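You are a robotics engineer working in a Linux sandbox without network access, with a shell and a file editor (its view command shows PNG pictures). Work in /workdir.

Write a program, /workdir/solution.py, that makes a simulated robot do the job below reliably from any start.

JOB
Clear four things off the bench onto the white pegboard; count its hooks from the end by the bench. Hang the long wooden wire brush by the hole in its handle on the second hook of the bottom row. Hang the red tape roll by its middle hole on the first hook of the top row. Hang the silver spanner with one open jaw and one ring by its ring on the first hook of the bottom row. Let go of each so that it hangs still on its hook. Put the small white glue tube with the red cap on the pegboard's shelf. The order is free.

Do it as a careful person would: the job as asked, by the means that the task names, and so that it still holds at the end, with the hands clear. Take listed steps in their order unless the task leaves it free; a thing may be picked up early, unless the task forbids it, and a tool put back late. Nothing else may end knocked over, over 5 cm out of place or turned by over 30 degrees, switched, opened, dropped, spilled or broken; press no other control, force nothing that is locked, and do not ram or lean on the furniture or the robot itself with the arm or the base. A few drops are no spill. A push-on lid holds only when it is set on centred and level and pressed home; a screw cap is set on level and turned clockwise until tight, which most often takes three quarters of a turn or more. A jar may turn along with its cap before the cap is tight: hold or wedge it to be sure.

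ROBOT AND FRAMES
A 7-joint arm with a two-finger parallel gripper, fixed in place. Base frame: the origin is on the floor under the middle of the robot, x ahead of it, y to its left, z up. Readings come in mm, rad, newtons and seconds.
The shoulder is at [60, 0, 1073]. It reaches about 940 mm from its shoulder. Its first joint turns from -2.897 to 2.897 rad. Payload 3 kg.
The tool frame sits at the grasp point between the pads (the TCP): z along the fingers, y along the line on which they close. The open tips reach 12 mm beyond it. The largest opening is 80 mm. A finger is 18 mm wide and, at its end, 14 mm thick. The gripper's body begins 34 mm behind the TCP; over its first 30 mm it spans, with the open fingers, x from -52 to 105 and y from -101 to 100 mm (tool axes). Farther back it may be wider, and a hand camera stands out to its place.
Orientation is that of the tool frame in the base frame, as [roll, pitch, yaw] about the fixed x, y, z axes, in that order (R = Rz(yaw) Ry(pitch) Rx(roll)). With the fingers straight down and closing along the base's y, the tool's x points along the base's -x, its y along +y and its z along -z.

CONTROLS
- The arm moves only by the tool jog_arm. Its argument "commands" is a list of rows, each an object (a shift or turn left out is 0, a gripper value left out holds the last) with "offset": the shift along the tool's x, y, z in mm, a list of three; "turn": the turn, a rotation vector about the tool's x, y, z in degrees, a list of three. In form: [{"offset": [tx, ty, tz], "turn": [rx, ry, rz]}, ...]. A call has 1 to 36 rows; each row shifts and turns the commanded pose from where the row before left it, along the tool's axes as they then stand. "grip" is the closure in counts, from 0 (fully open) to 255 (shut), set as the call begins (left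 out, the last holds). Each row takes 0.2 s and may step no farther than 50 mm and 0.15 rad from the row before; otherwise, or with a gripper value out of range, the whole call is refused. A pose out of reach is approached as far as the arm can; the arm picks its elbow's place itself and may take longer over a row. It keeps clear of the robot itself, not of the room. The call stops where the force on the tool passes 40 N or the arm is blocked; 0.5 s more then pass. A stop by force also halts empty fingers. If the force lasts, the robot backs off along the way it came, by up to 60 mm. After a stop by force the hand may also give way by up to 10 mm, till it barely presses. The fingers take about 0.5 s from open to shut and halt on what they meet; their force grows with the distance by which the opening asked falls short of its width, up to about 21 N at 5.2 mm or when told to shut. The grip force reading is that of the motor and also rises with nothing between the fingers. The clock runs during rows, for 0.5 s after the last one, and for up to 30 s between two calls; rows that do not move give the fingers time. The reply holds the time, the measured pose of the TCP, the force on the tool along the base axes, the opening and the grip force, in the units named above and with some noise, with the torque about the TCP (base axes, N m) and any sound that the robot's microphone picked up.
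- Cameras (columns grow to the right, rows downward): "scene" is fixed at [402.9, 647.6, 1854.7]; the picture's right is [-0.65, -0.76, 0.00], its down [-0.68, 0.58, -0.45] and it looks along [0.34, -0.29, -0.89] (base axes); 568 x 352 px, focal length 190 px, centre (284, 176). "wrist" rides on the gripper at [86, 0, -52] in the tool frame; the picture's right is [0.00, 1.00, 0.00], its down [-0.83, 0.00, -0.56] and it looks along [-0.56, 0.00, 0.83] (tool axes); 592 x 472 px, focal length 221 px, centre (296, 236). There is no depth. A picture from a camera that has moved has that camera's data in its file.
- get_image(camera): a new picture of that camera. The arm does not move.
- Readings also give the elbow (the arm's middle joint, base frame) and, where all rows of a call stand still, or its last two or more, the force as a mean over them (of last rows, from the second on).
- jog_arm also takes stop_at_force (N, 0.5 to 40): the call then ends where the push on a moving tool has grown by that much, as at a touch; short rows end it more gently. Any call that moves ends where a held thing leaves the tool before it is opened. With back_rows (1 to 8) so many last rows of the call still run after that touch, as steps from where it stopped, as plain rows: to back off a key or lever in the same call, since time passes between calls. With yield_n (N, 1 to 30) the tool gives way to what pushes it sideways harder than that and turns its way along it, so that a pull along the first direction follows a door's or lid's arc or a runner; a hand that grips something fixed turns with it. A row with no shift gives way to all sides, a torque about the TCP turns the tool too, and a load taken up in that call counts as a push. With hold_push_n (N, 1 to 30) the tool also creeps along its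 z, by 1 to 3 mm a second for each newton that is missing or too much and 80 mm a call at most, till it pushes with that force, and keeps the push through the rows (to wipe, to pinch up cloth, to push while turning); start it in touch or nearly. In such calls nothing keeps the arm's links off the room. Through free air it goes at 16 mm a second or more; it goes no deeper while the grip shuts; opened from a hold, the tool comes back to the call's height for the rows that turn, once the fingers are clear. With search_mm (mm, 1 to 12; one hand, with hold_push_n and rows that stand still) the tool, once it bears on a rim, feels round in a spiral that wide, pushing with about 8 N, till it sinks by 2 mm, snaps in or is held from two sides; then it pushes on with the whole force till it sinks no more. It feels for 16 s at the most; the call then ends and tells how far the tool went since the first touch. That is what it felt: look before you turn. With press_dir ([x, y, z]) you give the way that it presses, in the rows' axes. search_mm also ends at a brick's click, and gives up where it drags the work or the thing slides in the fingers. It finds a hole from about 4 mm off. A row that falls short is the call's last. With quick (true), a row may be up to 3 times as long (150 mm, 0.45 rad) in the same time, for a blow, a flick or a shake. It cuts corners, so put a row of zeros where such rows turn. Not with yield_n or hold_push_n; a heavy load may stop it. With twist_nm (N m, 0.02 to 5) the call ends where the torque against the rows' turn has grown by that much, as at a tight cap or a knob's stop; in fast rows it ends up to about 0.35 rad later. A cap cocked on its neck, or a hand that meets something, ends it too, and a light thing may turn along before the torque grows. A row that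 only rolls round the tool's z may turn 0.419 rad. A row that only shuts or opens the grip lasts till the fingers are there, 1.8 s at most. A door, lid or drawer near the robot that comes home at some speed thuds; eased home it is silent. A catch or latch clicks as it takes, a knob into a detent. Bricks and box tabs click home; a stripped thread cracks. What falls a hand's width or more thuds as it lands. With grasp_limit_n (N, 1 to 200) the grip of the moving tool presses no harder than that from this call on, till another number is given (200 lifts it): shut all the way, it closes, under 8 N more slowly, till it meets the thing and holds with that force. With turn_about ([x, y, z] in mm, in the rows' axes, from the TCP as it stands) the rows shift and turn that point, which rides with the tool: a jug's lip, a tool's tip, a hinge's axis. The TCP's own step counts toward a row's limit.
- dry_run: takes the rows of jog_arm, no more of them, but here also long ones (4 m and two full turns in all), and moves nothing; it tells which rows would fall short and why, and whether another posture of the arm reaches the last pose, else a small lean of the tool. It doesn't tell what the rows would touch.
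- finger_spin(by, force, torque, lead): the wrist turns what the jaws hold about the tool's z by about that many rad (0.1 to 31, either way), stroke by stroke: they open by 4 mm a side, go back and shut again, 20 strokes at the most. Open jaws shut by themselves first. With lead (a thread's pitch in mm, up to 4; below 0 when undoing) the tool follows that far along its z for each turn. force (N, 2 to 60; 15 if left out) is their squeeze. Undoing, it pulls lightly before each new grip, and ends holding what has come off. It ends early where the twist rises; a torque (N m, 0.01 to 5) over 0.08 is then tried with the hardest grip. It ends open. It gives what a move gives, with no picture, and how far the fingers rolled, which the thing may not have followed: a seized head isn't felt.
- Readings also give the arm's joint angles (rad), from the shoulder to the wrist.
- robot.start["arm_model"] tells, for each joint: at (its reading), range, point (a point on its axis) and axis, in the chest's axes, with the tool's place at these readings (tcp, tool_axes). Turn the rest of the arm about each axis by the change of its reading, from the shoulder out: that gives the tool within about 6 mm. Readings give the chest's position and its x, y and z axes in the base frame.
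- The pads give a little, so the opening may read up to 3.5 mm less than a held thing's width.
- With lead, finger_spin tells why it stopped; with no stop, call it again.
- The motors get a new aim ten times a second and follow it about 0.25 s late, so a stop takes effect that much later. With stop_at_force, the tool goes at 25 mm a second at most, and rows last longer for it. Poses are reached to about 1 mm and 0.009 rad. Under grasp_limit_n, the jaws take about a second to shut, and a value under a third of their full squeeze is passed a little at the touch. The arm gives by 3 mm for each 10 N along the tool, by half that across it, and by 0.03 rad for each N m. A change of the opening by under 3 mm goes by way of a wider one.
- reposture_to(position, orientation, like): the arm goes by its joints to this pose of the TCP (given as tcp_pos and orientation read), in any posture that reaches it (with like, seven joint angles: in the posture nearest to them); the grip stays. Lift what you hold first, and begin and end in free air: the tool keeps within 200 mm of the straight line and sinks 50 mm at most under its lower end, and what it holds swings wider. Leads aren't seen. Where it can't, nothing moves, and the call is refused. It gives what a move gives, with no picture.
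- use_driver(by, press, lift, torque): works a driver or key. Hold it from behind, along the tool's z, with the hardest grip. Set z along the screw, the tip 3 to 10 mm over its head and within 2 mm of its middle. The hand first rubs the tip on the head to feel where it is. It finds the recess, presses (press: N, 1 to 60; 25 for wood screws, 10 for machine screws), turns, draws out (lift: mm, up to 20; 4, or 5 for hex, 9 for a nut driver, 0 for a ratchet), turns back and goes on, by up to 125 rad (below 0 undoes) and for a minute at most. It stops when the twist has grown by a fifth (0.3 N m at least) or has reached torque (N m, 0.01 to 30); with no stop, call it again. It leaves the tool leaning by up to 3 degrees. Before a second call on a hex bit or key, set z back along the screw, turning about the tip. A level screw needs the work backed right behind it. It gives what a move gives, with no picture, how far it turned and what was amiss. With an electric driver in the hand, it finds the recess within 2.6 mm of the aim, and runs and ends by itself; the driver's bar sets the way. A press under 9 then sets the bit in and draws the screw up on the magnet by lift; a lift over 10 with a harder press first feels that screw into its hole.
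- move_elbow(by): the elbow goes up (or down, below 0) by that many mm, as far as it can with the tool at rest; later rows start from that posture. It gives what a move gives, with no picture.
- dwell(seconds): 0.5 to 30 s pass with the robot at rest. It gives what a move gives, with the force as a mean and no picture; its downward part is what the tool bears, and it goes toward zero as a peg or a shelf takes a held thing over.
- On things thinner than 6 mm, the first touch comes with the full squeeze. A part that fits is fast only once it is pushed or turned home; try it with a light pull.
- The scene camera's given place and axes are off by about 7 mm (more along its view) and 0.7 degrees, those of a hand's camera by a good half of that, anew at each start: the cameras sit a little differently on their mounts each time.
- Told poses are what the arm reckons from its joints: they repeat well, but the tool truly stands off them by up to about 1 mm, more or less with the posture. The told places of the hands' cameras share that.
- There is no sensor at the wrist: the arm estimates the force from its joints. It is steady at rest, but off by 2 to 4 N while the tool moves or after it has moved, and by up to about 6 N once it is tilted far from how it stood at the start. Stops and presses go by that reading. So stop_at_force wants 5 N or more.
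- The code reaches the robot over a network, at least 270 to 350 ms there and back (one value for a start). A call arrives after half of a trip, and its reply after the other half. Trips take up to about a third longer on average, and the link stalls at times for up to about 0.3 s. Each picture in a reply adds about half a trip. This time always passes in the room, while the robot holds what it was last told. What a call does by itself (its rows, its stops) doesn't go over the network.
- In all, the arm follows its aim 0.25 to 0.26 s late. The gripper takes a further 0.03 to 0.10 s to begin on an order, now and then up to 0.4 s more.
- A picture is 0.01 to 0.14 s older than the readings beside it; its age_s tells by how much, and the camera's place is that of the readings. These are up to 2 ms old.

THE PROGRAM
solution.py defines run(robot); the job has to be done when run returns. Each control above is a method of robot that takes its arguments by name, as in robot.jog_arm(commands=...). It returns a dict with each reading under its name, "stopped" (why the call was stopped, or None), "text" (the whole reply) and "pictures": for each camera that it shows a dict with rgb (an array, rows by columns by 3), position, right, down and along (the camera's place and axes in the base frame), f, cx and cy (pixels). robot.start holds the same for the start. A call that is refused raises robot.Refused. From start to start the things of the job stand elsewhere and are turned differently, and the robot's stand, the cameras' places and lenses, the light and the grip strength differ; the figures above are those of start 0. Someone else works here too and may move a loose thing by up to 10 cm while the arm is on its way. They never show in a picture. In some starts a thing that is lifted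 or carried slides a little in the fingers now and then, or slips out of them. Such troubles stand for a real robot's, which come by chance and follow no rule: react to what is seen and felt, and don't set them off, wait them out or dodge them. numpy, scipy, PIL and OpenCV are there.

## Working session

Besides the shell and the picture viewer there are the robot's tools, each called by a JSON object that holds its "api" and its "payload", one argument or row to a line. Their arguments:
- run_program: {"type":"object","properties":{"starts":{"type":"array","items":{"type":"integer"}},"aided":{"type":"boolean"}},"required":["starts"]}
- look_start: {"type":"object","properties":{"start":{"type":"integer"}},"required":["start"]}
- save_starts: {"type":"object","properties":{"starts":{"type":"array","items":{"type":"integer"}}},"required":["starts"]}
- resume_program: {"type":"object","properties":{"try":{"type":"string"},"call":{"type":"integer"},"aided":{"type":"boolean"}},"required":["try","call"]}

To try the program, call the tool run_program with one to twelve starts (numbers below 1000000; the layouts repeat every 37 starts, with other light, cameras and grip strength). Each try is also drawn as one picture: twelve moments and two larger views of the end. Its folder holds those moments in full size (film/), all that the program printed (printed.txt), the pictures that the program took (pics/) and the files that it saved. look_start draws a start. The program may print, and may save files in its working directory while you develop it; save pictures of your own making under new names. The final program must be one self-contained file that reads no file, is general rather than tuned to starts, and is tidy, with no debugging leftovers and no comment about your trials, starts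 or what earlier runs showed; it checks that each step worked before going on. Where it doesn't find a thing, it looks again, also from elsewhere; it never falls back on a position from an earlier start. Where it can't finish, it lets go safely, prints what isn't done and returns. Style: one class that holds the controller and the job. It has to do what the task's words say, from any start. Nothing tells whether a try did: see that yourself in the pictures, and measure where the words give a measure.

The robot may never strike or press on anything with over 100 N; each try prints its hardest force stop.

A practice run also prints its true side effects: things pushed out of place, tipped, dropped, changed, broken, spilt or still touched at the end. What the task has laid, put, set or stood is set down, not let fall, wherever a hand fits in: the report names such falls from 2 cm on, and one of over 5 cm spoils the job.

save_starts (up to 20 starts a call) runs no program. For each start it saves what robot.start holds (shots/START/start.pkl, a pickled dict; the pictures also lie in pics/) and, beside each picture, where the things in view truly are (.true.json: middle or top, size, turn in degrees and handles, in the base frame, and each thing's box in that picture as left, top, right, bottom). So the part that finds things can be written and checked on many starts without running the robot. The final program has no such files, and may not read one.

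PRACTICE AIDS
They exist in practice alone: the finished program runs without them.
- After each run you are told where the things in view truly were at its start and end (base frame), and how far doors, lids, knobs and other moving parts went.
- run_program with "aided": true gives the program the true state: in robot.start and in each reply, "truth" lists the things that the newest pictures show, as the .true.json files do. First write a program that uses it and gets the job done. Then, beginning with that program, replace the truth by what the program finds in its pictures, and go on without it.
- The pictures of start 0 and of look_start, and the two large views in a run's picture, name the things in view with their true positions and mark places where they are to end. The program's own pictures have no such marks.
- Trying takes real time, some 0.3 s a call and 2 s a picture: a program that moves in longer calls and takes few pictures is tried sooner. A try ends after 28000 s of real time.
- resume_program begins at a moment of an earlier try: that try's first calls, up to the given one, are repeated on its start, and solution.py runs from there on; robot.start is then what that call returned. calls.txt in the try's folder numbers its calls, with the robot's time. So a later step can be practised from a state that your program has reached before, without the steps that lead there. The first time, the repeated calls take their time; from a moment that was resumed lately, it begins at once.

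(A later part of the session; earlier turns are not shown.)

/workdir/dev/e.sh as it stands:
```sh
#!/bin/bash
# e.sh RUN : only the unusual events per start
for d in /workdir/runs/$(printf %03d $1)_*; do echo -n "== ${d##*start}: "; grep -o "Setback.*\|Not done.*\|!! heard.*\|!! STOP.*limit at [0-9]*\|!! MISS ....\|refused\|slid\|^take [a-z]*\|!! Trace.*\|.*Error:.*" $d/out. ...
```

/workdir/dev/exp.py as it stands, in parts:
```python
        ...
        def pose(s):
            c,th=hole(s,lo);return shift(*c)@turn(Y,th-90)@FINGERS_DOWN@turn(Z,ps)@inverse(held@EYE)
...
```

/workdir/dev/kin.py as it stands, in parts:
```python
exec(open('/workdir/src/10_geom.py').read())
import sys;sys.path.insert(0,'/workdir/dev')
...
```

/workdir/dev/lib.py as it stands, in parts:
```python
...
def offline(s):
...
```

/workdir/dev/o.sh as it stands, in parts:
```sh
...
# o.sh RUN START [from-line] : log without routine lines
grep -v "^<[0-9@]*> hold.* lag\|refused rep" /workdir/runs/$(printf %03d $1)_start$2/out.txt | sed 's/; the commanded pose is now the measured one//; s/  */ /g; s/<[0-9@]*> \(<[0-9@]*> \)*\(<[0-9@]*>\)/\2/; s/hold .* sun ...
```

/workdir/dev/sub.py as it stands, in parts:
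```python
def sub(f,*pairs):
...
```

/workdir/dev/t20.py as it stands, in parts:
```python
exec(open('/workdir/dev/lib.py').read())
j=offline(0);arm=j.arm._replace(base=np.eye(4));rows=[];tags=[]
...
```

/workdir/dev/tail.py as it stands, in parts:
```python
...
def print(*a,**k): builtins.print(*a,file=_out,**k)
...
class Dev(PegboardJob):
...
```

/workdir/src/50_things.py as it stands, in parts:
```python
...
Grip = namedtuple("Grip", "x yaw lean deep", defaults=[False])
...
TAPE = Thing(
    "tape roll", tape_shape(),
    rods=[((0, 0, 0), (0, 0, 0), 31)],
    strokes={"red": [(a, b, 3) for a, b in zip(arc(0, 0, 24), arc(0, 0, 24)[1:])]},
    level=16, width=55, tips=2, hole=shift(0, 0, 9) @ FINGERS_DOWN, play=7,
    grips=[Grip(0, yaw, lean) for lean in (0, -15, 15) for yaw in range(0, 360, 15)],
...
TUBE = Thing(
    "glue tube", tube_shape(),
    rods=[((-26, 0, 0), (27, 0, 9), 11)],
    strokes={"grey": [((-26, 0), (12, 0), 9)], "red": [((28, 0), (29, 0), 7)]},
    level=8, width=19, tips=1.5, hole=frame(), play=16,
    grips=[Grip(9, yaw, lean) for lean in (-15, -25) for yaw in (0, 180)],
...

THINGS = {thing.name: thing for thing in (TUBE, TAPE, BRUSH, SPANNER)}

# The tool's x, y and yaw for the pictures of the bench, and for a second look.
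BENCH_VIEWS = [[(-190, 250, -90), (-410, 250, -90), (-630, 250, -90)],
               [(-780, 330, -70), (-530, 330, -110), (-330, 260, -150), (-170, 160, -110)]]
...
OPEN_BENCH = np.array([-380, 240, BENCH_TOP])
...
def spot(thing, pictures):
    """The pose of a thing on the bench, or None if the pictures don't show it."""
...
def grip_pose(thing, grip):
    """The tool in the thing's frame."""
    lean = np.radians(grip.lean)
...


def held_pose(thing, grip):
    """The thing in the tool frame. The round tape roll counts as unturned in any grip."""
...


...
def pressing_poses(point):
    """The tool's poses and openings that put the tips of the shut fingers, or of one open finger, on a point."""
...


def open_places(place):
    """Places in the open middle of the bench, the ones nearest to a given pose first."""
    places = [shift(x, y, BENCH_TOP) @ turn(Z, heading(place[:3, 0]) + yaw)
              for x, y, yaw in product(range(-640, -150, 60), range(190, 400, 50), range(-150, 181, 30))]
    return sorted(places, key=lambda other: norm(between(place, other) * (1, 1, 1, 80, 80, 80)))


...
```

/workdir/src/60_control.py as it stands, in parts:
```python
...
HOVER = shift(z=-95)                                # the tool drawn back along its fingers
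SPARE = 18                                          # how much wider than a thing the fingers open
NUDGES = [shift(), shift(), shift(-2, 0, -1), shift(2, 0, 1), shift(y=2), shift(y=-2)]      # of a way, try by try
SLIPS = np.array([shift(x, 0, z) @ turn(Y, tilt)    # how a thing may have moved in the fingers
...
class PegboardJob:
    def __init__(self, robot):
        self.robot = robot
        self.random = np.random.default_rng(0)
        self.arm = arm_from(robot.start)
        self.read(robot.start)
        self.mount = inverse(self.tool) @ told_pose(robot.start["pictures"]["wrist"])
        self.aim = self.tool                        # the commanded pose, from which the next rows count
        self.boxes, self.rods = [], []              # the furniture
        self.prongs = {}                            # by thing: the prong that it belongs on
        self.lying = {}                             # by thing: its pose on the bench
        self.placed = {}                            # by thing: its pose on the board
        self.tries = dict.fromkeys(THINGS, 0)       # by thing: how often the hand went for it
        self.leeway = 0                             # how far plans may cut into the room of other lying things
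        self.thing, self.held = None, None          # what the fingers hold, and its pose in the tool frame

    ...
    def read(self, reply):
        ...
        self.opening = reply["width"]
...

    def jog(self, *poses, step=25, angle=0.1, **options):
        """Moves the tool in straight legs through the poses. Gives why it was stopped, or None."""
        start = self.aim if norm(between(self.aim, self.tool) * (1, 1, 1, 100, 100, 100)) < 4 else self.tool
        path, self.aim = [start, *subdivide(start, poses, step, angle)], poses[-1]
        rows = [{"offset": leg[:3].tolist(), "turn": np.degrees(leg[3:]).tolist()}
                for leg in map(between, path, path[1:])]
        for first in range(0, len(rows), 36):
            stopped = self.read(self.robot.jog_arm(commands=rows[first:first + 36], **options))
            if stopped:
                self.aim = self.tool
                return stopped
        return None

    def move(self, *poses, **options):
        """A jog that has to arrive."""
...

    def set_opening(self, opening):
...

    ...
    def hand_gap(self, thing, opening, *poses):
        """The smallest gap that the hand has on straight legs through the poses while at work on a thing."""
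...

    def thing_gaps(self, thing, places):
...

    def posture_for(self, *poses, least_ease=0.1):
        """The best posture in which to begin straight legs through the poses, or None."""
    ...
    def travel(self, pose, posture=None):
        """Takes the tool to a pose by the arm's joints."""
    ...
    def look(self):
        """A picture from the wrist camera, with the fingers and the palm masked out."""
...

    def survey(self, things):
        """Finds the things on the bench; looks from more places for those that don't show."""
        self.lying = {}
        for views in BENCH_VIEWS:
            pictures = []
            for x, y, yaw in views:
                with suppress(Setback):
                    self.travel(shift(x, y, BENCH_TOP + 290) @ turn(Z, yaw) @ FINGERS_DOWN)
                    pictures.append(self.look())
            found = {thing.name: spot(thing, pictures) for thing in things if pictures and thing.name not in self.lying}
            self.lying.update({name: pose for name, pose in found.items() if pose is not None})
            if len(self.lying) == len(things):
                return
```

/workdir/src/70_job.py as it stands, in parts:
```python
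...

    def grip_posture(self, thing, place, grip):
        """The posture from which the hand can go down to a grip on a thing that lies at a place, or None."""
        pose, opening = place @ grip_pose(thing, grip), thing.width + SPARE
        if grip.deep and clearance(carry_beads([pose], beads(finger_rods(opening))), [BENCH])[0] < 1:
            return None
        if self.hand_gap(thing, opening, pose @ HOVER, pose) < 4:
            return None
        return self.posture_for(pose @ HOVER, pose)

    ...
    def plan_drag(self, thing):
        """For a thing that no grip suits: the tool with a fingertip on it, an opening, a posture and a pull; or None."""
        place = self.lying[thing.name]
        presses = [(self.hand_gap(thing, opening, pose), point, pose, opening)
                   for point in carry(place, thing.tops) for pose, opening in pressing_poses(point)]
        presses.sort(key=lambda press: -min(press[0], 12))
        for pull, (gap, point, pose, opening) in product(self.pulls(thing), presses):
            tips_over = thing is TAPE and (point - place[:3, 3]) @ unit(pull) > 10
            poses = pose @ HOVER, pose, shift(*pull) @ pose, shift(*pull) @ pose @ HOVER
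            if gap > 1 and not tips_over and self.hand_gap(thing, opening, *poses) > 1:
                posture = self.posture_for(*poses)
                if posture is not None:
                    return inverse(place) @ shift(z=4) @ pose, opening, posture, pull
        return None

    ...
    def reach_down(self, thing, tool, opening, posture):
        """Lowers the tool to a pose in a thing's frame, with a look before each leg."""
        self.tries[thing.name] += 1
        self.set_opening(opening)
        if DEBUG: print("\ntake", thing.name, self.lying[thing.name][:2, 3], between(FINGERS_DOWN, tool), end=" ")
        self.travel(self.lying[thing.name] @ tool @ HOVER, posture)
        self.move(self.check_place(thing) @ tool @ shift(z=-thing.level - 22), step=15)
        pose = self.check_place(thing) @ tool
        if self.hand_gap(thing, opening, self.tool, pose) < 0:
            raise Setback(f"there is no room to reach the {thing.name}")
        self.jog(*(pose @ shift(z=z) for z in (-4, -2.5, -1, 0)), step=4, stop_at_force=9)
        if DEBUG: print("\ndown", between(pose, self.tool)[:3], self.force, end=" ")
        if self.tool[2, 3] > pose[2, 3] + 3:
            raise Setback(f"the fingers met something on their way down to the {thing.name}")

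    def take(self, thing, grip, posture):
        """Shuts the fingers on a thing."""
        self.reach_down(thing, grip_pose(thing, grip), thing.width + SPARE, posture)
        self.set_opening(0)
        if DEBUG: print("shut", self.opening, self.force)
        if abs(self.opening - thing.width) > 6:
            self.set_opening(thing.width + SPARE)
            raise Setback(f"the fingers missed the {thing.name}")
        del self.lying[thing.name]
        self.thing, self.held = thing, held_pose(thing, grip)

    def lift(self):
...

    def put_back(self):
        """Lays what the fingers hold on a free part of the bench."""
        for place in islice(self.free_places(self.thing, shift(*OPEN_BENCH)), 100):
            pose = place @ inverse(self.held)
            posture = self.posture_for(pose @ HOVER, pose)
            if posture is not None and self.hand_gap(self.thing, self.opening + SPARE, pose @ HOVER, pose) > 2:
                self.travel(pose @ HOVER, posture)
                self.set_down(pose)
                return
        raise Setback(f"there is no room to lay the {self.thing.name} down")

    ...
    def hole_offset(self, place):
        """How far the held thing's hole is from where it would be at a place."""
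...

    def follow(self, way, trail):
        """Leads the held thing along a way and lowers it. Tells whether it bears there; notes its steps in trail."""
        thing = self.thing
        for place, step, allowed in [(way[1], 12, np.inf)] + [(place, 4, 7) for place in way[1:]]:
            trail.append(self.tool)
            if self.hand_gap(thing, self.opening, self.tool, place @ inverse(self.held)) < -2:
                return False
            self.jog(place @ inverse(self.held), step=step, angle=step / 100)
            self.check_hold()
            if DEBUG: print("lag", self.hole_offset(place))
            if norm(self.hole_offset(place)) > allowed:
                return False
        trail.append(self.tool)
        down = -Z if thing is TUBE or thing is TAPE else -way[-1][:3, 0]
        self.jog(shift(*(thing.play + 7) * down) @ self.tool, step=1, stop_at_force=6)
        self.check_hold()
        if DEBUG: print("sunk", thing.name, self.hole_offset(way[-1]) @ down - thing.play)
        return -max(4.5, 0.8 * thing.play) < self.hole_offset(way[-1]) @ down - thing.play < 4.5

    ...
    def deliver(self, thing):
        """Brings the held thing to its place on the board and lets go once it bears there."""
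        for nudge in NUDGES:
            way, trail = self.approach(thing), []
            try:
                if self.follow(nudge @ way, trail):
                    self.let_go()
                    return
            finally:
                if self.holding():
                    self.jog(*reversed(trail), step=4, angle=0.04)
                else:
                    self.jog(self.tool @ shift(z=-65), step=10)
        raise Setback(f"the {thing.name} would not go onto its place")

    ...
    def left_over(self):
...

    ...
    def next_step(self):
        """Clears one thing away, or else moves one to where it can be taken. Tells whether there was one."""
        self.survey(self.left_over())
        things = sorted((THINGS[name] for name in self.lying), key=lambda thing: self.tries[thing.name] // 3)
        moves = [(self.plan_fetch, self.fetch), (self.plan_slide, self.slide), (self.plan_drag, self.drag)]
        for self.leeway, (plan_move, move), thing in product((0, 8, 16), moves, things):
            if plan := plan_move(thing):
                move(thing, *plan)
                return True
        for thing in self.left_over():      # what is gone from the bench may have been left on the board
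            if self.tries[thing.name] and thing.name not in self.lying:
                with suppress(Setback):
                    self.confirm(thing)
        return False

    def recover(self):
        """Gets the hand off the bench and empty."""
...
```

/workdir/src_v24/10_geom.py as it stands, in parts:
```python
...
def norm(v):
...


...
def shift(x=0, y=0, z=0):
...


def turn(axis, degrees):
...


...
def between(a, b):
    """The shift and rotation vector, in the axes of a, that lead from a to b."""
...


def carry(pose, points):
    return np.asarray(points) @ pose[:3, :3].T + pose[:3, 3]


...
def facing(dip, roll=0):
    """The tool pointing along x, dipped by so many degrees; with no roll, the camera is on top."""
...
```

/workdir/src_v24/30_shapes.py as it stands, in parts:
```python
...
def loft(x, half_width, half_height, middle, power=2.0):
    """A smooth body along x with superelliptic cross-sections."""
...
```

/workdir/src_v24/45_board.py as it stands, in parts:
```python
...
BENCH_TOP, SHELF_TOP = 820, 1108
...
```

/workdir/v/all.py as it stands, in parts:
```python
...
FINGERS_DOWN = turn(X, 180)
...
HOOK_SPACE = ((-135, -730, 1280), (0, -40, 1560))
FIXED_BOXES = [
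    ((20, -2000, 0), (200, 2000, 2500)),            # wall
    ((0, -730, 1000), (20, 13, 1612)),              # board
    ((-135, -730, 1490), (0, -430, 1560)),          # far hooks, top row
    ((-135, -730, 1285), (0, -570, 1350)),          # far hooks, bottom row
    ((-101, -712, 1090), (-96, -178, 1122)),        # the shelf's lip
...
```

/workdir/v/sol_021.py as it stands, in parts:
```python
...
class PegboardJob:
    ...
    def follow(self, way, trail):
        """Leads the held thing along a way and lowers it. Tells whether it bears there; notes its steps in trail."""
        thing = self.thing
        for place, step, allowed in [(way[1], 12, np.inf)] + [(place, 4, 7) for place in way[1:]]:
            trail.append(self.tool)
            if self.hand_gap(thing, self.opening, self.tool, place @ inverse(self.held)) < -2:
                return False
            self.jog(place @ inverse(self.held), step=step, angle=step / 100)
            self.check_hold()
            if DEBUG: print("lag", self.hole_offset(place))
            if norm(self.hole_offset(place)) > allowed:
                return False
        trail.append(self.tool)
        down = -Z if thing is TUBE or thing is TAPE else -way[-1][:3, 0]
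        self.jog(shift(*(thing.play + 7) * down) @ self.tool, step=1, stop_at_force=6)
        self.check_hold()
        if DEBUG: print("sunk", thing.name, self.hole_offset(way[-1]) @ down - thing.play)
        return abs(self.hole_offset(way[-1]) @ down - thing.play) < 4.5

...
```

```bash
cd /workdir && python - <<'E'
exec(open('dev/sub.py').read())
sub('src/70_job.py',"if abs(self.opening - thing.width) > 6:","if not thing.width / 2 < self.opening < thing.width + SPARE / 2:",
"""        del self.lying[thing.name]
        self.thing, self.held = thing, held_pose(thing, grip)
""","""        del self.lying[thing.name]
        self.thing, self.held, self.misses = thing, held_pose(thing, grip), []
""",
"""        self.tries[thing.name] += 1
""","""        self.tries[thing.name] += 1
        self.misses.append(self.lying[thing.name] @ tool)
""",
"    def grip_posture(self",'''    def missed_at(self, pose):
        return any(distance(pose, miss) < 8 for miss in self.misses)

    def grip_posture(self''',
"        if self.hand_gap(thing, opening, pose @ HOVER, pose) < 4:","        if self.missed_at(pose) or self.hand_gap(thing, opening, pose @ HOVER, pose) < 4:",
"for pose, opening in pressing_poses(point)]","for pose, opening in pressing_poses(point)\n                   if not self.missed_at(pose)]",
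"        return -max(4.5, 0.8 * thing.play) < self.hole_offset(way[-1]) @ down - thing.play < 4.5","        return abs(self.hole_offset(way[-1]) @ down - thing.play) < 4.5",
"for nudge in NUDGES:","for nudge in SHELF_NUDGES if thing is TUBE else HOOK_NUDGES:","self.follow(nudge @ way, trail)","self.follow(shift(*nudge) @ way, trail)")
sub('src/60_control.py',("NUDGES = ","SLIPS = "),"""# How a way to the board is shifted, attempt by attempt.
HOOK_NUDGES = [(0, 0, 0), (0, 0, 0), (-2, 0, -1), (2, 0, 1), (0, 2, 0), (0, -2, 0)]
SHELF_NUDGES = [(0, 0, 0), (7, 0, 0), (-6, 0, 0), (13, 0, 2), (0, 0, -6), (3, 0, 7), (3, 0, 14)]
""","norm(between(self.aim, self.tool) * (1, 1, 1, 100, 100, 100)) < 4","distance(self.aim, self.tool) < 4",
"        self.leeway = 0 ","        self.misses = []                            # the poses that the tool went for in vain since its last grip\n        self.leeway = 0 ")
sub('src/10_geom.py',"def carry(pose, points):",'''def distance(a, b):
    """How far two poses are apart; a rad counts as 100 mm."""
    return norm(between(a, b) * (1, 1, 1, 100, 100, 100))


def carry(pose, points):''')
sub('src/50_things.py',"norm(between(place, other) * (1, 1, 1, 80, 80, 80))","distance(place, other)")
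import sys;sys.argv=['']
exec(open('/workdir/dev/lib.py').read())
j=offline(0)
for y,z,yaw,dip,roll in ((-140, 1480, -25, 12, 265),(-130,1465,-28,3,290),(-130,1460,-30,0,295)):
    P=shift(-190,y,z)@turn(Z,yaw)@facing(dip,roll);C=P@j.mount;print(C[:3,3],C[:3,2])
    for s in (0,29,21,26,24):
        j=offline(s);j.boxes=FIXED_BOXES+[HOOK_SPACE];j.posture=np.array([.15,-.26,.44,1.73,-.76,1.18,1.53]);print('  ',s,j.posture_for(P),round(j.hand_gap(None,80,P)))
E
```

```text
[-201.16  -39.59 1484.82] [ 0.5  -0.85 -0.12]
   0 [-1.3  -1.15  0.85  2.05  0.95  0.56  1.35] 31
   29 [-1.3  -1.22  0.86  2.01  0.92  0.63  1.46] 31
   21 [ 1.17 -0.58 -0.34  2.   -1.51  1.33 -3.41] 31
   26 [ 1.37 -0.97 -0.14  2.26 -1.52  1.74 -3.48] 31
   24 [-2.03 -0.75  0.95  1.96  0.42  0.3   1.65] 31
[-196.21  -33.84 1498.26] [ 0.47 -0.85 -0.24]
   0 [ 0.22 -0.52  0.04  2.09 -1.47  0.75 -2.85] 35
   29 [ 0.3  -0.47  0.09  2.05 -1.46  0.87 -2.83] 35
   21 [ 0.46 -0.53  0.13  2.09 -1.44  1.06 -2.83] 35
   26 [ 0.77 -0.96  0.09  2.37 -1.41  1.34 -2.96] 35
   24 [-0.53 -0.35 -0.11  1.94 -1.55  0.65 -2.83] 35
[-195.79  -35.42 1497.59] [ 0.46 -0.85 -0.24]
   0 [ 0.19 -0.52  0.08  2.11 -1.55  0.78 -2.68] 31
   29 [ 0.27 -0.47  0.13  2.06 -1.53  0.91 -2.67] 31
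   21 [ 0.44 -0.52  0.16  2.11 -1.5   1.1  -2.68] 31
   26 [ 0.75 -0.95  0.11  2.4  -1.45  1.35 -2.83] 31
   24 [-0.49 -0.35 -0.12  1.95 -1.66  0.71 -2.64] 31
```

```bash
cd /workdir && python - <<'E'
exec(open('dev/sub.py').read())
sub('src/45_board.py',"(-140, 1480, -25, 12, 265)","(-130, 1460, -28, 0, 290)")
open('src/30_shapes.py','a').write('''

def standing_tape_shape():
    x = np.r_[-9.1, -9, np.arange(-8.5, 9), 9, 9.1]
    radius = np.interp(abs(x), [8.5, 9, 9.1], [27.8, 27.3, 20])
    return loft(x, radius, radius, np.full(len(x), 27.8))
''')
sub('src/50_things.py',"\nTHINGS = {",'''STANDING_TAPE = TAPE._replace(outline=standing_tape_shape(), strokes={"red": [((0, -20), (0, 20), 10)]}, level=38)

THINGS = {''')
sub('src/60_control.py',("    def survey(",None),'''    def survey(self, things):
        """Finds the things on the bench; looks from more places for those that don't show. Gives the pictures."""
        self.lying, pictures = {}, []
        for views in BENCH_VIEWS:
            new = []
            for x, y, yaw in views:
                with suppress(Setback):
                    self.travel(shift(x, y, BENCH_TOP + 290) @ turn(Z, yaw) @ FINGERS_DOWN)
                    new.append(self.look())
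            found = {thing.name: spot(thing, new) for thing in things if new and thing.name not in self.lying}
            self.lying.update({name: pose for name, pose in found.items() if pose is not None})
            pictures += new
            if len(self.lying) == len(things):
                break
        return pictures
''')
sub('src/70_job.py',"    def put_back(self):",'''    def lay_tape_flat(self, pictures):
        """Tips the tape roll over if the pictures show it standing on its rim. Tells whether it did."""
        place = spot(STANDING_TAPE, pictures)
        if place is None:
            return False
        inwards = 0 if (OPEN_BENCH - place[:3, 3]) @ place[:3, 0] > 0 else 180
        for yaw, lean in product((0, 180, 90, -90), (0, -25)):
            start, end = (place @ turn(Z, inwards) @ shift(z=44) @ grip_pose(TAPE, Grip(x, yaw, lean)) for x in (-40, 15))
            poses = start @ HOVER, start, end, end @ HOVER
            posture = self.posture_for(*poses)
            if posture is not None and self.hand_gap(TAPE, 0, *poses) > 3:
                self.set_opening(0)
                self.travel(poses[0], posture)
                self.move(*poses[1:], step=8)
                return True
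        return False

    def put_back(self):''',
"""        self.survey(self.left_over())
""","""        pictures = self.survey(self.left_over())
        if pictures and TAPE.name not in {*self.lying, *self.placed} and self.lay_tape_flat(pictures):
            return True
""")
E
cat > dev/x_rim.py <<'E'
def clear_bench(s):
    rng=np.random.default_rng(int(abs(s.arm.base[0,3])*1e4)%9999)
    for rep in range(7):
      try:
        P=s.survey(list(THINGS.values()))
        t=[t for l in s.log[-len(P):] for t in l['truth'] if 'insul' in t['name']]
        if not t: break
        t=t[0];print('\nSTATE',carry(s.arm.base,t['centre']).round(),t['tilt'],end=' ');spot(TAPE,P);p=spot(STANDING_TAPE,P);print(p is not None and p[:2,3].round())
        if 60<t['tilt']<120: s.lay_tape_flat(P);continue
        place=s.lying[TAPE.name]
        for _ in range(60):
            T=shift(*place[:3,3])@turn(Z,rng.uniform(150,390));pose=T@shift(24,0,18)@FINGERS_DOWN@turn(Y,-28)@shift(-7,0,-12);pull=shift(*50*T[:3,0])
            if s.hand_gap(TAPE,0,pose@HOVER,pose,pull@pose,shift(z=80)@pull@pose)>3 and s.thing_gaps(TAPE,[pull@place])[0]>5:
                q=s.posture_for(pose@HOVER,pose,pull@pose)
                if q is not None: break
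        else: break
        s.set_opening(0);s.travel(pose@HOVER,q);s.move(shift(z=8)@pose);s.jog(shift(z=-6)@pose,step=1,stop_at_force=6)
        s.jog(pull@s.tool,step=5,hold_push_n=7,press_dir=(-s.tool[2,:3]).tolist());s.move(s.tool@HOVER,step=8)
      except Setback as e: print(e);s.recover()
Dev.clear_bench=clear_bench
E
dev/mk.sh dev/tail.py dev/x_rim.py
```

```text
(no output)
```

{"api": "run_program", "payload": {
  "starts": [5,9,21,24],
  "aided": true
}}

```text
start 5: the program ran to its end; ended at 393 s after 201 calls; force stops 0; side effects: none; picture: runs/030_start5/film.png
truly, at the start (base frame, mm): wire brush middle [50.0, 500.0, 840.0], turned 122.0 degrees; bottom second pegboard hook top [659.0, -136.0, 1303.0], turned -90.0 degrees; insulating tape roll middle [262.0, 560.0, 829.0], turned 176.0 degrees; top left pegboard hook top [653.0, 118.0, 1507.0], turned -90.0 degrees; spanner middle [669.0, 564.0, 824.0], turned 65.0 degrees; bottom left pegboard hook top [676.0, 118.0, 1302.0], turned -90.0 degrees; glue tube middle [175.0, 489.0, 826.0], turned 62.0 degrees; pegboard shelf top [660.0, -250.0, 1108.0], turned -90.0 degrees
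truly, at the end (base frame, mm): 
truly, parts that move: magnifier lens turns from 0 (shut) to 55 (open) degrees: 0 at the start, 0 to 0 on the way, 0 at the end; throttle knob turns from 0 (shut) to 230 (open) degrees: 0 at the start, 0 to 0 on the way, 0 at the end

start 9: the program ran to its end; ended at 393 s after 192 calls; force stops 0; side effects: none; picture: runs/030_start9/film.png
truly, at the start (base frame, mm): wire brush middle [220.0, 450.0, 840.0], turned 0.0 degrees; bottom second pegboard hook top [659.0, -86.0, 1303.0], turned -90.0 degrees; insulating tape roll middle [455.0, 541.0, 829.0], turned 87.0 degrees; top left pegboard hook top [653.0, 168.0, 1507.0], turned -90.0 degrees; spanner middle [632.0, 600.0, 824.0], turned 19.0 degrees; bottom left pegboard hook top [676.0, 168.0, 1302.0], turned -90.0 degrees; glue tube middle [195.0, 534.0, 826.0], turned 70.0 degrees; pegboard shelf top [660.0, -200.0, 1108.0], turned -90.0 degrees
truly, at the end (base frame, mm): wire brush middle [220.0, 450.0, 840.0], turned 0.0 degrees; bottom second pegboard hook top [659.0, -86.0, 1303.0], turned -90.0 degrees; insulating tape roll middle [437.0, 507.0, 829.0], turned -17.0 degrees; top left pegboard hook top [653.0, 168.0, 1507.0], turned -90.0 degrees; spanner middle [632.0, 600.0, 824.0], turned 19.0 degrees; bottom left pegboard hook top [676.0, 168.0, 1302.0], turned -90.0 degrees; glue tube middle [195.0, 534.0, 826.0], turned 70.0 degrees; pegboard shelf top [660.0, -200.0, 1108.0], turned -90.0 degrees; socket adapter middle [469.0, 752.0, 825.0], turned -124.0 degrees; double-sided tape roll middle [444.0, 803.0, 828.0], turned 0.0 degrees; cable clip middle [501.0, 815.0, 824.0], turned -62.0 degrees; fuse holder middle [561.0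, 811.0, 827.0], turned -71.0 degrees; steel bracket middle [563.0, 833.0, 827.0], turned -112.0 degrees

start 21: the program ran to its end; ended at 427 s after 215 calls; force stops 0; side effects: none; picture: runs/030_start21/film.png
truly, at the start (base frame, mm): wire brush middle [278.0, 716.0, 840.0], turned -93.0 degrees; bottom second pegboard hook top [659.0, -36.0, 1303.0], turned -90.0 degrees; insulating tape roll middle [378.0, 684.0, 829.0], turned -121.0 degrees; top left pegboard hook top [653.0, 218.0, 1507.0], turned -90.0 degrees; spanner middle [552.0, 482.0, 824.0], turned -174.0 degrees; bottom left pegboard hook top [676.0, 218.0, 1302.0], turned -90.0 degrees; glue tube middle [188.0, 609.0, 826.0], turned -51.0 degrees; pegboard shelf top [660.0, -150.0, 1108.0], turned -90.0 degrees
truly, at the end (base frame, mm): wire brush middle [278.0, 716.0, 840.0], turned -93.0 degrees; bottom second pegboard hook top [659.0, -36.0, 1303.0], turned -90.0 degrees; insulating tape roll middle [432.0, 540.0, 829.0], turned 156.0 degrees; top left pegboard hook top [653.0, 218.0, 1507.0], turned -90.0 degrees; spanner middle [552.0, 482.0, 824.0], turned -174.0 degrees; bottom left pegboard hook top [676.0, 218.0, 1302.0], turned -90.0 degrees; glue tube middle [188.0, 609.0, 826.0], turned -51.0 degrees; pegboard shelf top [660.0, -150.0, 1108.0], turned -90.0 degrees; socket adapter middle [469.0, 802.0, 825.0], turned -124.0 degrees; double-sided tape roll middle [444.0, 853.0, 828.0], turned 0.0 degrees
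truly, parts that move: throttle knob turns from 0 (shut) to 230 (open) degrees: 0 at the start, 0 to 0 on the way, 0 at the end

start 24: the program ran to its end; ended at 400 s after 199 calls; force stops 1, the hardest at 40 N; side effects: none; picture: runs/030_start24/film.png
truly, at the start (base frame, mm): wire brush middle [445.0, 209.0, 840.0], turned 99.0 degrees; bottom second pegboard hook top [441.0, -633.0, 1303.0], turned -135.0 degrees; insulating tape roll middle [706.0, 0.0, 829.0], turned 97.0 degrees; top left pegboard hook top [616.0, -448.0, 1507.0], turned -135.0 degrees; spanner middle [821.0, -282.0, 824.0], turned -132.0 degrees; bottom left pegboard hook top [632.0, -465.0, 1302.0], turned -135.0 degrees; glue tube middle [722.0, 109.0, 826.0], turned 154.0 degrees; pegboard shelf top [361.0, -715.0, 1108.0], turned -135.0 degrees
truly, at the end (base frame, mm): wire brush middle [445.0, 209.0, 840.0], turned 99.0 degrees; bottom second pegboard hook top [441.0, -633.0, 1303.0], turned -135.0 degrees; insulating tape roll middle [657.0, -36.0, 848.0], turned 141.0 degrees; top left pegboard hook top [616.0, -448.0, 1507.0], turned -135.0 degrees; spanner middle [821.0, -282.0, 824.0], turned -132.0 degrees; bottom left pegboard hook top [632.0, -465.0, 1302.0], turned -135.0 degrees; glue tube middle [722.0, 109.0, 826.0], turned 154.0 degrees; pegboard shelf top [361.0, -715.0, 1108.0], turned -135.0 degrees; socket adapter middle [899.0, 94.0, 825.0], turned -169.0 degrees; double-sided tape roll middle [917.0, 148.0, 828.0], turned -45.0 degrees; cable clip middle [966.0, 116.0, 824.0], turned -107.0 degrees; fuse holder middle [1005.0, 71.0, 827.0], turned -116.0 degrees; throttle connector middle [666.0, 333.0, 825.0], turned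 -23.0 degrees
truly, parts that move: magnifier lens turns from 0 (shut) to 55 (open) degrees: 0 at the start, 0 to 0 on the way, 0 at the end
```

```bash
cd /workdir && dev/e.sh 30 | sed 's/Not done[^|]*|//g'; grep "^STATE" runs/030*/out.txt | sed "s/runs.030_start//; s/.out.txt:STATE//; s/tape roll//g; s/  */ /g"; for d in runs/030*; do head -1 $d/out.txt | sed 's/<[0-9@]*> //g; s/  */ /g; s/board.*\] 0\./ 0./'; done
```

```text
== 21: 
== 24: !! STOP jog_arm F 40|
== 5: !! MISS 0.43|
== 9: 
21 [-331. 390. 829.] 0 0.62/0.81 0.62/0.80 0.38/0.59 0.38/0.62 [-335. 376.]
21 [-307. 364. 848.] 90 0.16/0.37 0.16/0.38 0.67/0.72 0.67/0.74 [-307. 364.]
21 [-287. 342. 829.] 180 0.72/0.80 0.71/0.81 0.34/0.61 0.34/0.62 [-283. 328.]
21 [-252. 308. 848.] 90 0.24/0.49 0.24/0.48 0.66/0.80 0.66/0.79 [-253. 307.]
21 [-277. 332. 829.] 180 0.72/0.82 0.70/0.83 0.34/0.69 0.34/0.67 [-273. 321.]
21 [-275. 286. 848.] 90 0.24/0.38 0.23/0.38 0.77/0.83 0.77/0.84 [-276. 286.]
21 [-277. 244. 829.] 0 0.73/0.72 0.72/0.72 0.25/0.40 0.25/0.46 False
24 [-311. 305. 829.] 0 0.71/0.78 0.71/0.78 0.30/0.53 0.30/0.50 False
24 [-323. 302. 829.] 0 0.71/0.77 0.71/0.78 0.29/0.48 0.29/0.53 False
24 [-325. 295. 829.] 0 0.71/0.76 0.71/0.76 0.29/0.47 0.29/0.43 False
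24 [-317. 284. 829.] 0 0.71/0.77 0.71/0.77 0.28/0.65 0.28/0.55 False
24 [-326. 284. 829.] 0 0.71/0.77 0.71/0.77 0.28/0.48 0.28/0.43 False
24 [-328. 285. 829.] 0 0.72/0.76 0.72/0.76 0.28/0.51 0.28/0.49 False
24 [-324. 279. 829.] 0 0.71/0.75 0.71/0.75 0.27/0.50 0.27/0.53 False
5 [-448. 365. 829.] 0 0.73/0.84 0.72/0.84 0.33/0.63 0.33/0.59 [-446. 352.]
5 [-431. 361. 829.] 0 0.72/0.83 0.72/0.83 0.31/0.61 0.31/0.57 False
5 [-411. 337. 848.] 90 0.22/0.46 0.22/0.46 0.70/0.87 0.70/0.88 [-411. 337.]
5 [-391. 313. 829.] 180 0.77/0.86 0.77/0.86 0.29/0.71 0.29/0.65 False
5 [-392. 306. 829.] 180 0.75/0.83 0.75/0.83 0.29/0.60 0.29/0.59 False
5 [-390. 303. 829.] 180 0.79/0.85 0.78/0.85 0.29/0.56 0.29/0.52 False
5 [-401. 302. 829.] 180 0.77/0.83 0.77/0.84 0.28/0.66 0.28/0.57 False
9 [-255. 297. 829.] 0 0.77/0.81 0.77/0.80 0.29/0.51 0.29/0.62 False
9 [-342. 346. 829.] 0 0.73/0.84 0.73/0.83 0.32/0.61 0.32/0.64 [-338. 329.]
9 [-320. 319. 848.] 90 0.20/0.41 0.20/0.42 0.71/0.78 0.71/0.77 [-320. 319.]
9 [-299. 294. 829.] 180 0.77/0.84 0.77/0.84 0.29/0.70 0.29/0.53 False
9 [-300. 287. 829.] 180 0.78/0.80 0.77/0.80 0.29/0.58 0.29/0.49 False
9 [-273. 270. 829.] 180 0.79/0.82 0.79/0.81 0.27/0.54 0.27/0.57 False
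9 [-271. 265. 829.] 180 0.76/0.78 0.76/0.77 0.27/0.55 0.27/0.58 False
1297/-65:1.15 1297/-87:1.23 1297/-330:1.82 1500/-76:1.92 1500/-254:1.86  0.17032506749588094 [ -65.1 1296.79 50.5 -86.8 1296.79 50.5 -330.2 1296.79 75.25 -76.2 1499.99 85.25 -254. 1499.99 85.75]
1297/-65:1.29 1297/-87:1.05 1297/-330:1.75 1500/-76:1.91 1500/-254:1.82  0.18026646889666154 [ -65.1 1296.55 49.75 -86.8 1296.55 50.25 -330.2 1296.55 75.25 -76.2 1499.75 85.75 -254. 1499.75 85.75]
1297/-64:1.51 1297/-87:1.21 1297/-330:1.81 1500/-76:1.86 1500/-254:1.89 1525/-102:0.73  0.18284008373227323 [ -64.4 1296.9 50.25 -86.8 1296.9 50.5 -330.2 1296.9 75.5 -76.2 1500.1 86.25 -254. 1500.1 86. ]
1296/-64:1.53 1296/-86:1.24 1296/-330:1.71 1500/-76:1.95 1500/-254:1.91  0.18054292836717423 [ -64.4 1296.5 50.5 -86.1 1296.5 50.5 -330.2 1296.5 75.5 -76.2 1499.7 86.25 -254. 1499.7 86. ]
```

```bash
cd /workdir && ls src dev && wc -l src/* && cat dev/mk.sh dev/tail.py dev/e.sh
```

```text
dev:
base.py
c.py
cams4.pkl
cams5.pkl
collect.py
common.py
e.sh
exp.py
exp2.py
exp3.py
fitbrush.py
h.py
kin.py
lat.py
lib.py
mk.sh
o.sh
probe.py
s.sh
shares.py
sheet.py
slips.py
sub.py
t1.py
t10.py
t11.py
t12.py
t13.py
t14.py
t15.py
t16.py
t17.py
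t18.py
t19.py
t2.py
t20.py
t3.py
t4.py
t5.py
t6.py
t7.py
t8.py
t9.py
tail.py
w.py
x_drag.py
x_drop.py
x_rim.py

src:
10_geom.py
20_pictures.py
30_shapes.py
40_arm.py
45_board.py
50_things.py
60_control.py
70_job.py
  143 src/10_geom.py
   89 src/20_pictures.py
   88 src/30_shapes.py
   91 src/40_arm.py
  189 src/45_board.py
  176 src/50_things.py
  252 src/60_control.py
  355 src/70_job.py
 1383 total
#!/bin/bash
cd /workdir; cat src/[1-8]*.py "$@" > solution.py; python -c "import ast;ast.parse(open('/workdir/solution.py').read())"


np.set_printoptions(suppress=True,precision=2,linewidth=190)
import pickle,io,traceback,builtins
DEBUG=1;LIMIT=1000
_out=io.StringIO()
def print(*a,**k): builtins.print(*a,file=_out,**k)
class Spy:
    def __init__(s,r): s.r=r;s.start=r.start;s.Refused=r.Refused;s.n=-1;s.last={};s.t=0;s.calls=[]
    def __getattr__(s,name):
        def f(**k):
            s.n+=1
            if s.n>LIMIT: raise RuntimeError('too many calls')
            try: o=getattr(s.r,name)(**k)
            except s.Refused as e: print(f'[{s.n}] refused',name);s.calls.append((name,k,str(e)));raise
            s.calls.append((name,k,{a:b for a,b in o.items() if a not in('pictures','text')}));s.last=o;s.t=o.get('time_s',s.t)
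            if o.get('stopped') and 'as much as' not in o['stopped']: print(f'[{s.n}] !! STOP',name,o['stopped'])
            for l in o['text'].split('\n'):
                if 'sound' in l or 'heard' in l: print(f'[{s.n}] !!',l)
            return o
        return f
class Dev(PegboardJob):
    log=[]
    def look(s):
        p=super().look();s.log.append(dict(tool=inverse(s.arm.base)@s.tool,q=s.posture,opening=s.opening,held=s.held,thing=s.thing and s.thing.name,truth=s.robot.last.get('truth'),call=s.robot.n,why=traceback.extract_stack()[-2].name))
        print(f'<{len(s.log)-1}@{s.robot.n}>',end=' ');return p
def run(robot):
    j=Dev(Spy(robot))
    try: j.run()
    except Exception: print('!!',traceback.format_exc()[-600:])
    pickle.dump(dict(log=j.log,calls=j.robot.calls,mount=j.mount,base=j.arm.base,placed=j.placed,prongs={k:tuple(v) for k,v in j.prongs.items()}),open('log.pkl','wb'))
    open('out.txt','w').write(_out.getvalue())
#!/bin/bash
# e.sh RUN : only the unusual events per start
for d in /workdir/runs/$(printf %03d $1)_*; do echo -n "== ${d##*start}: "; grep -o "Setback.*\|Not done.*\|!! heard.*\|!! STOP.*limit at [0-9]*\|!! MISS ....\|refused\|slid\|^take [a-z]*\|!! Trace.*\|.*Error:.*" $d/out.txt | sed 's/  */ /g; s/; the comm.*//; s/(the read.*//; s/^take \(..\).*/\1/; s/stopped in row [0-9]*: //; s/the force on the tool passed its limit at/F/; s/Setback: the held thing left the tool/LEFT/; s/Setback: the .* is not where it was/MOVED/; s/Setback: the .* slipped out of the fingers/SLIP/; s/!! heard: //' | tr '\n' '|'; echo; done
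```

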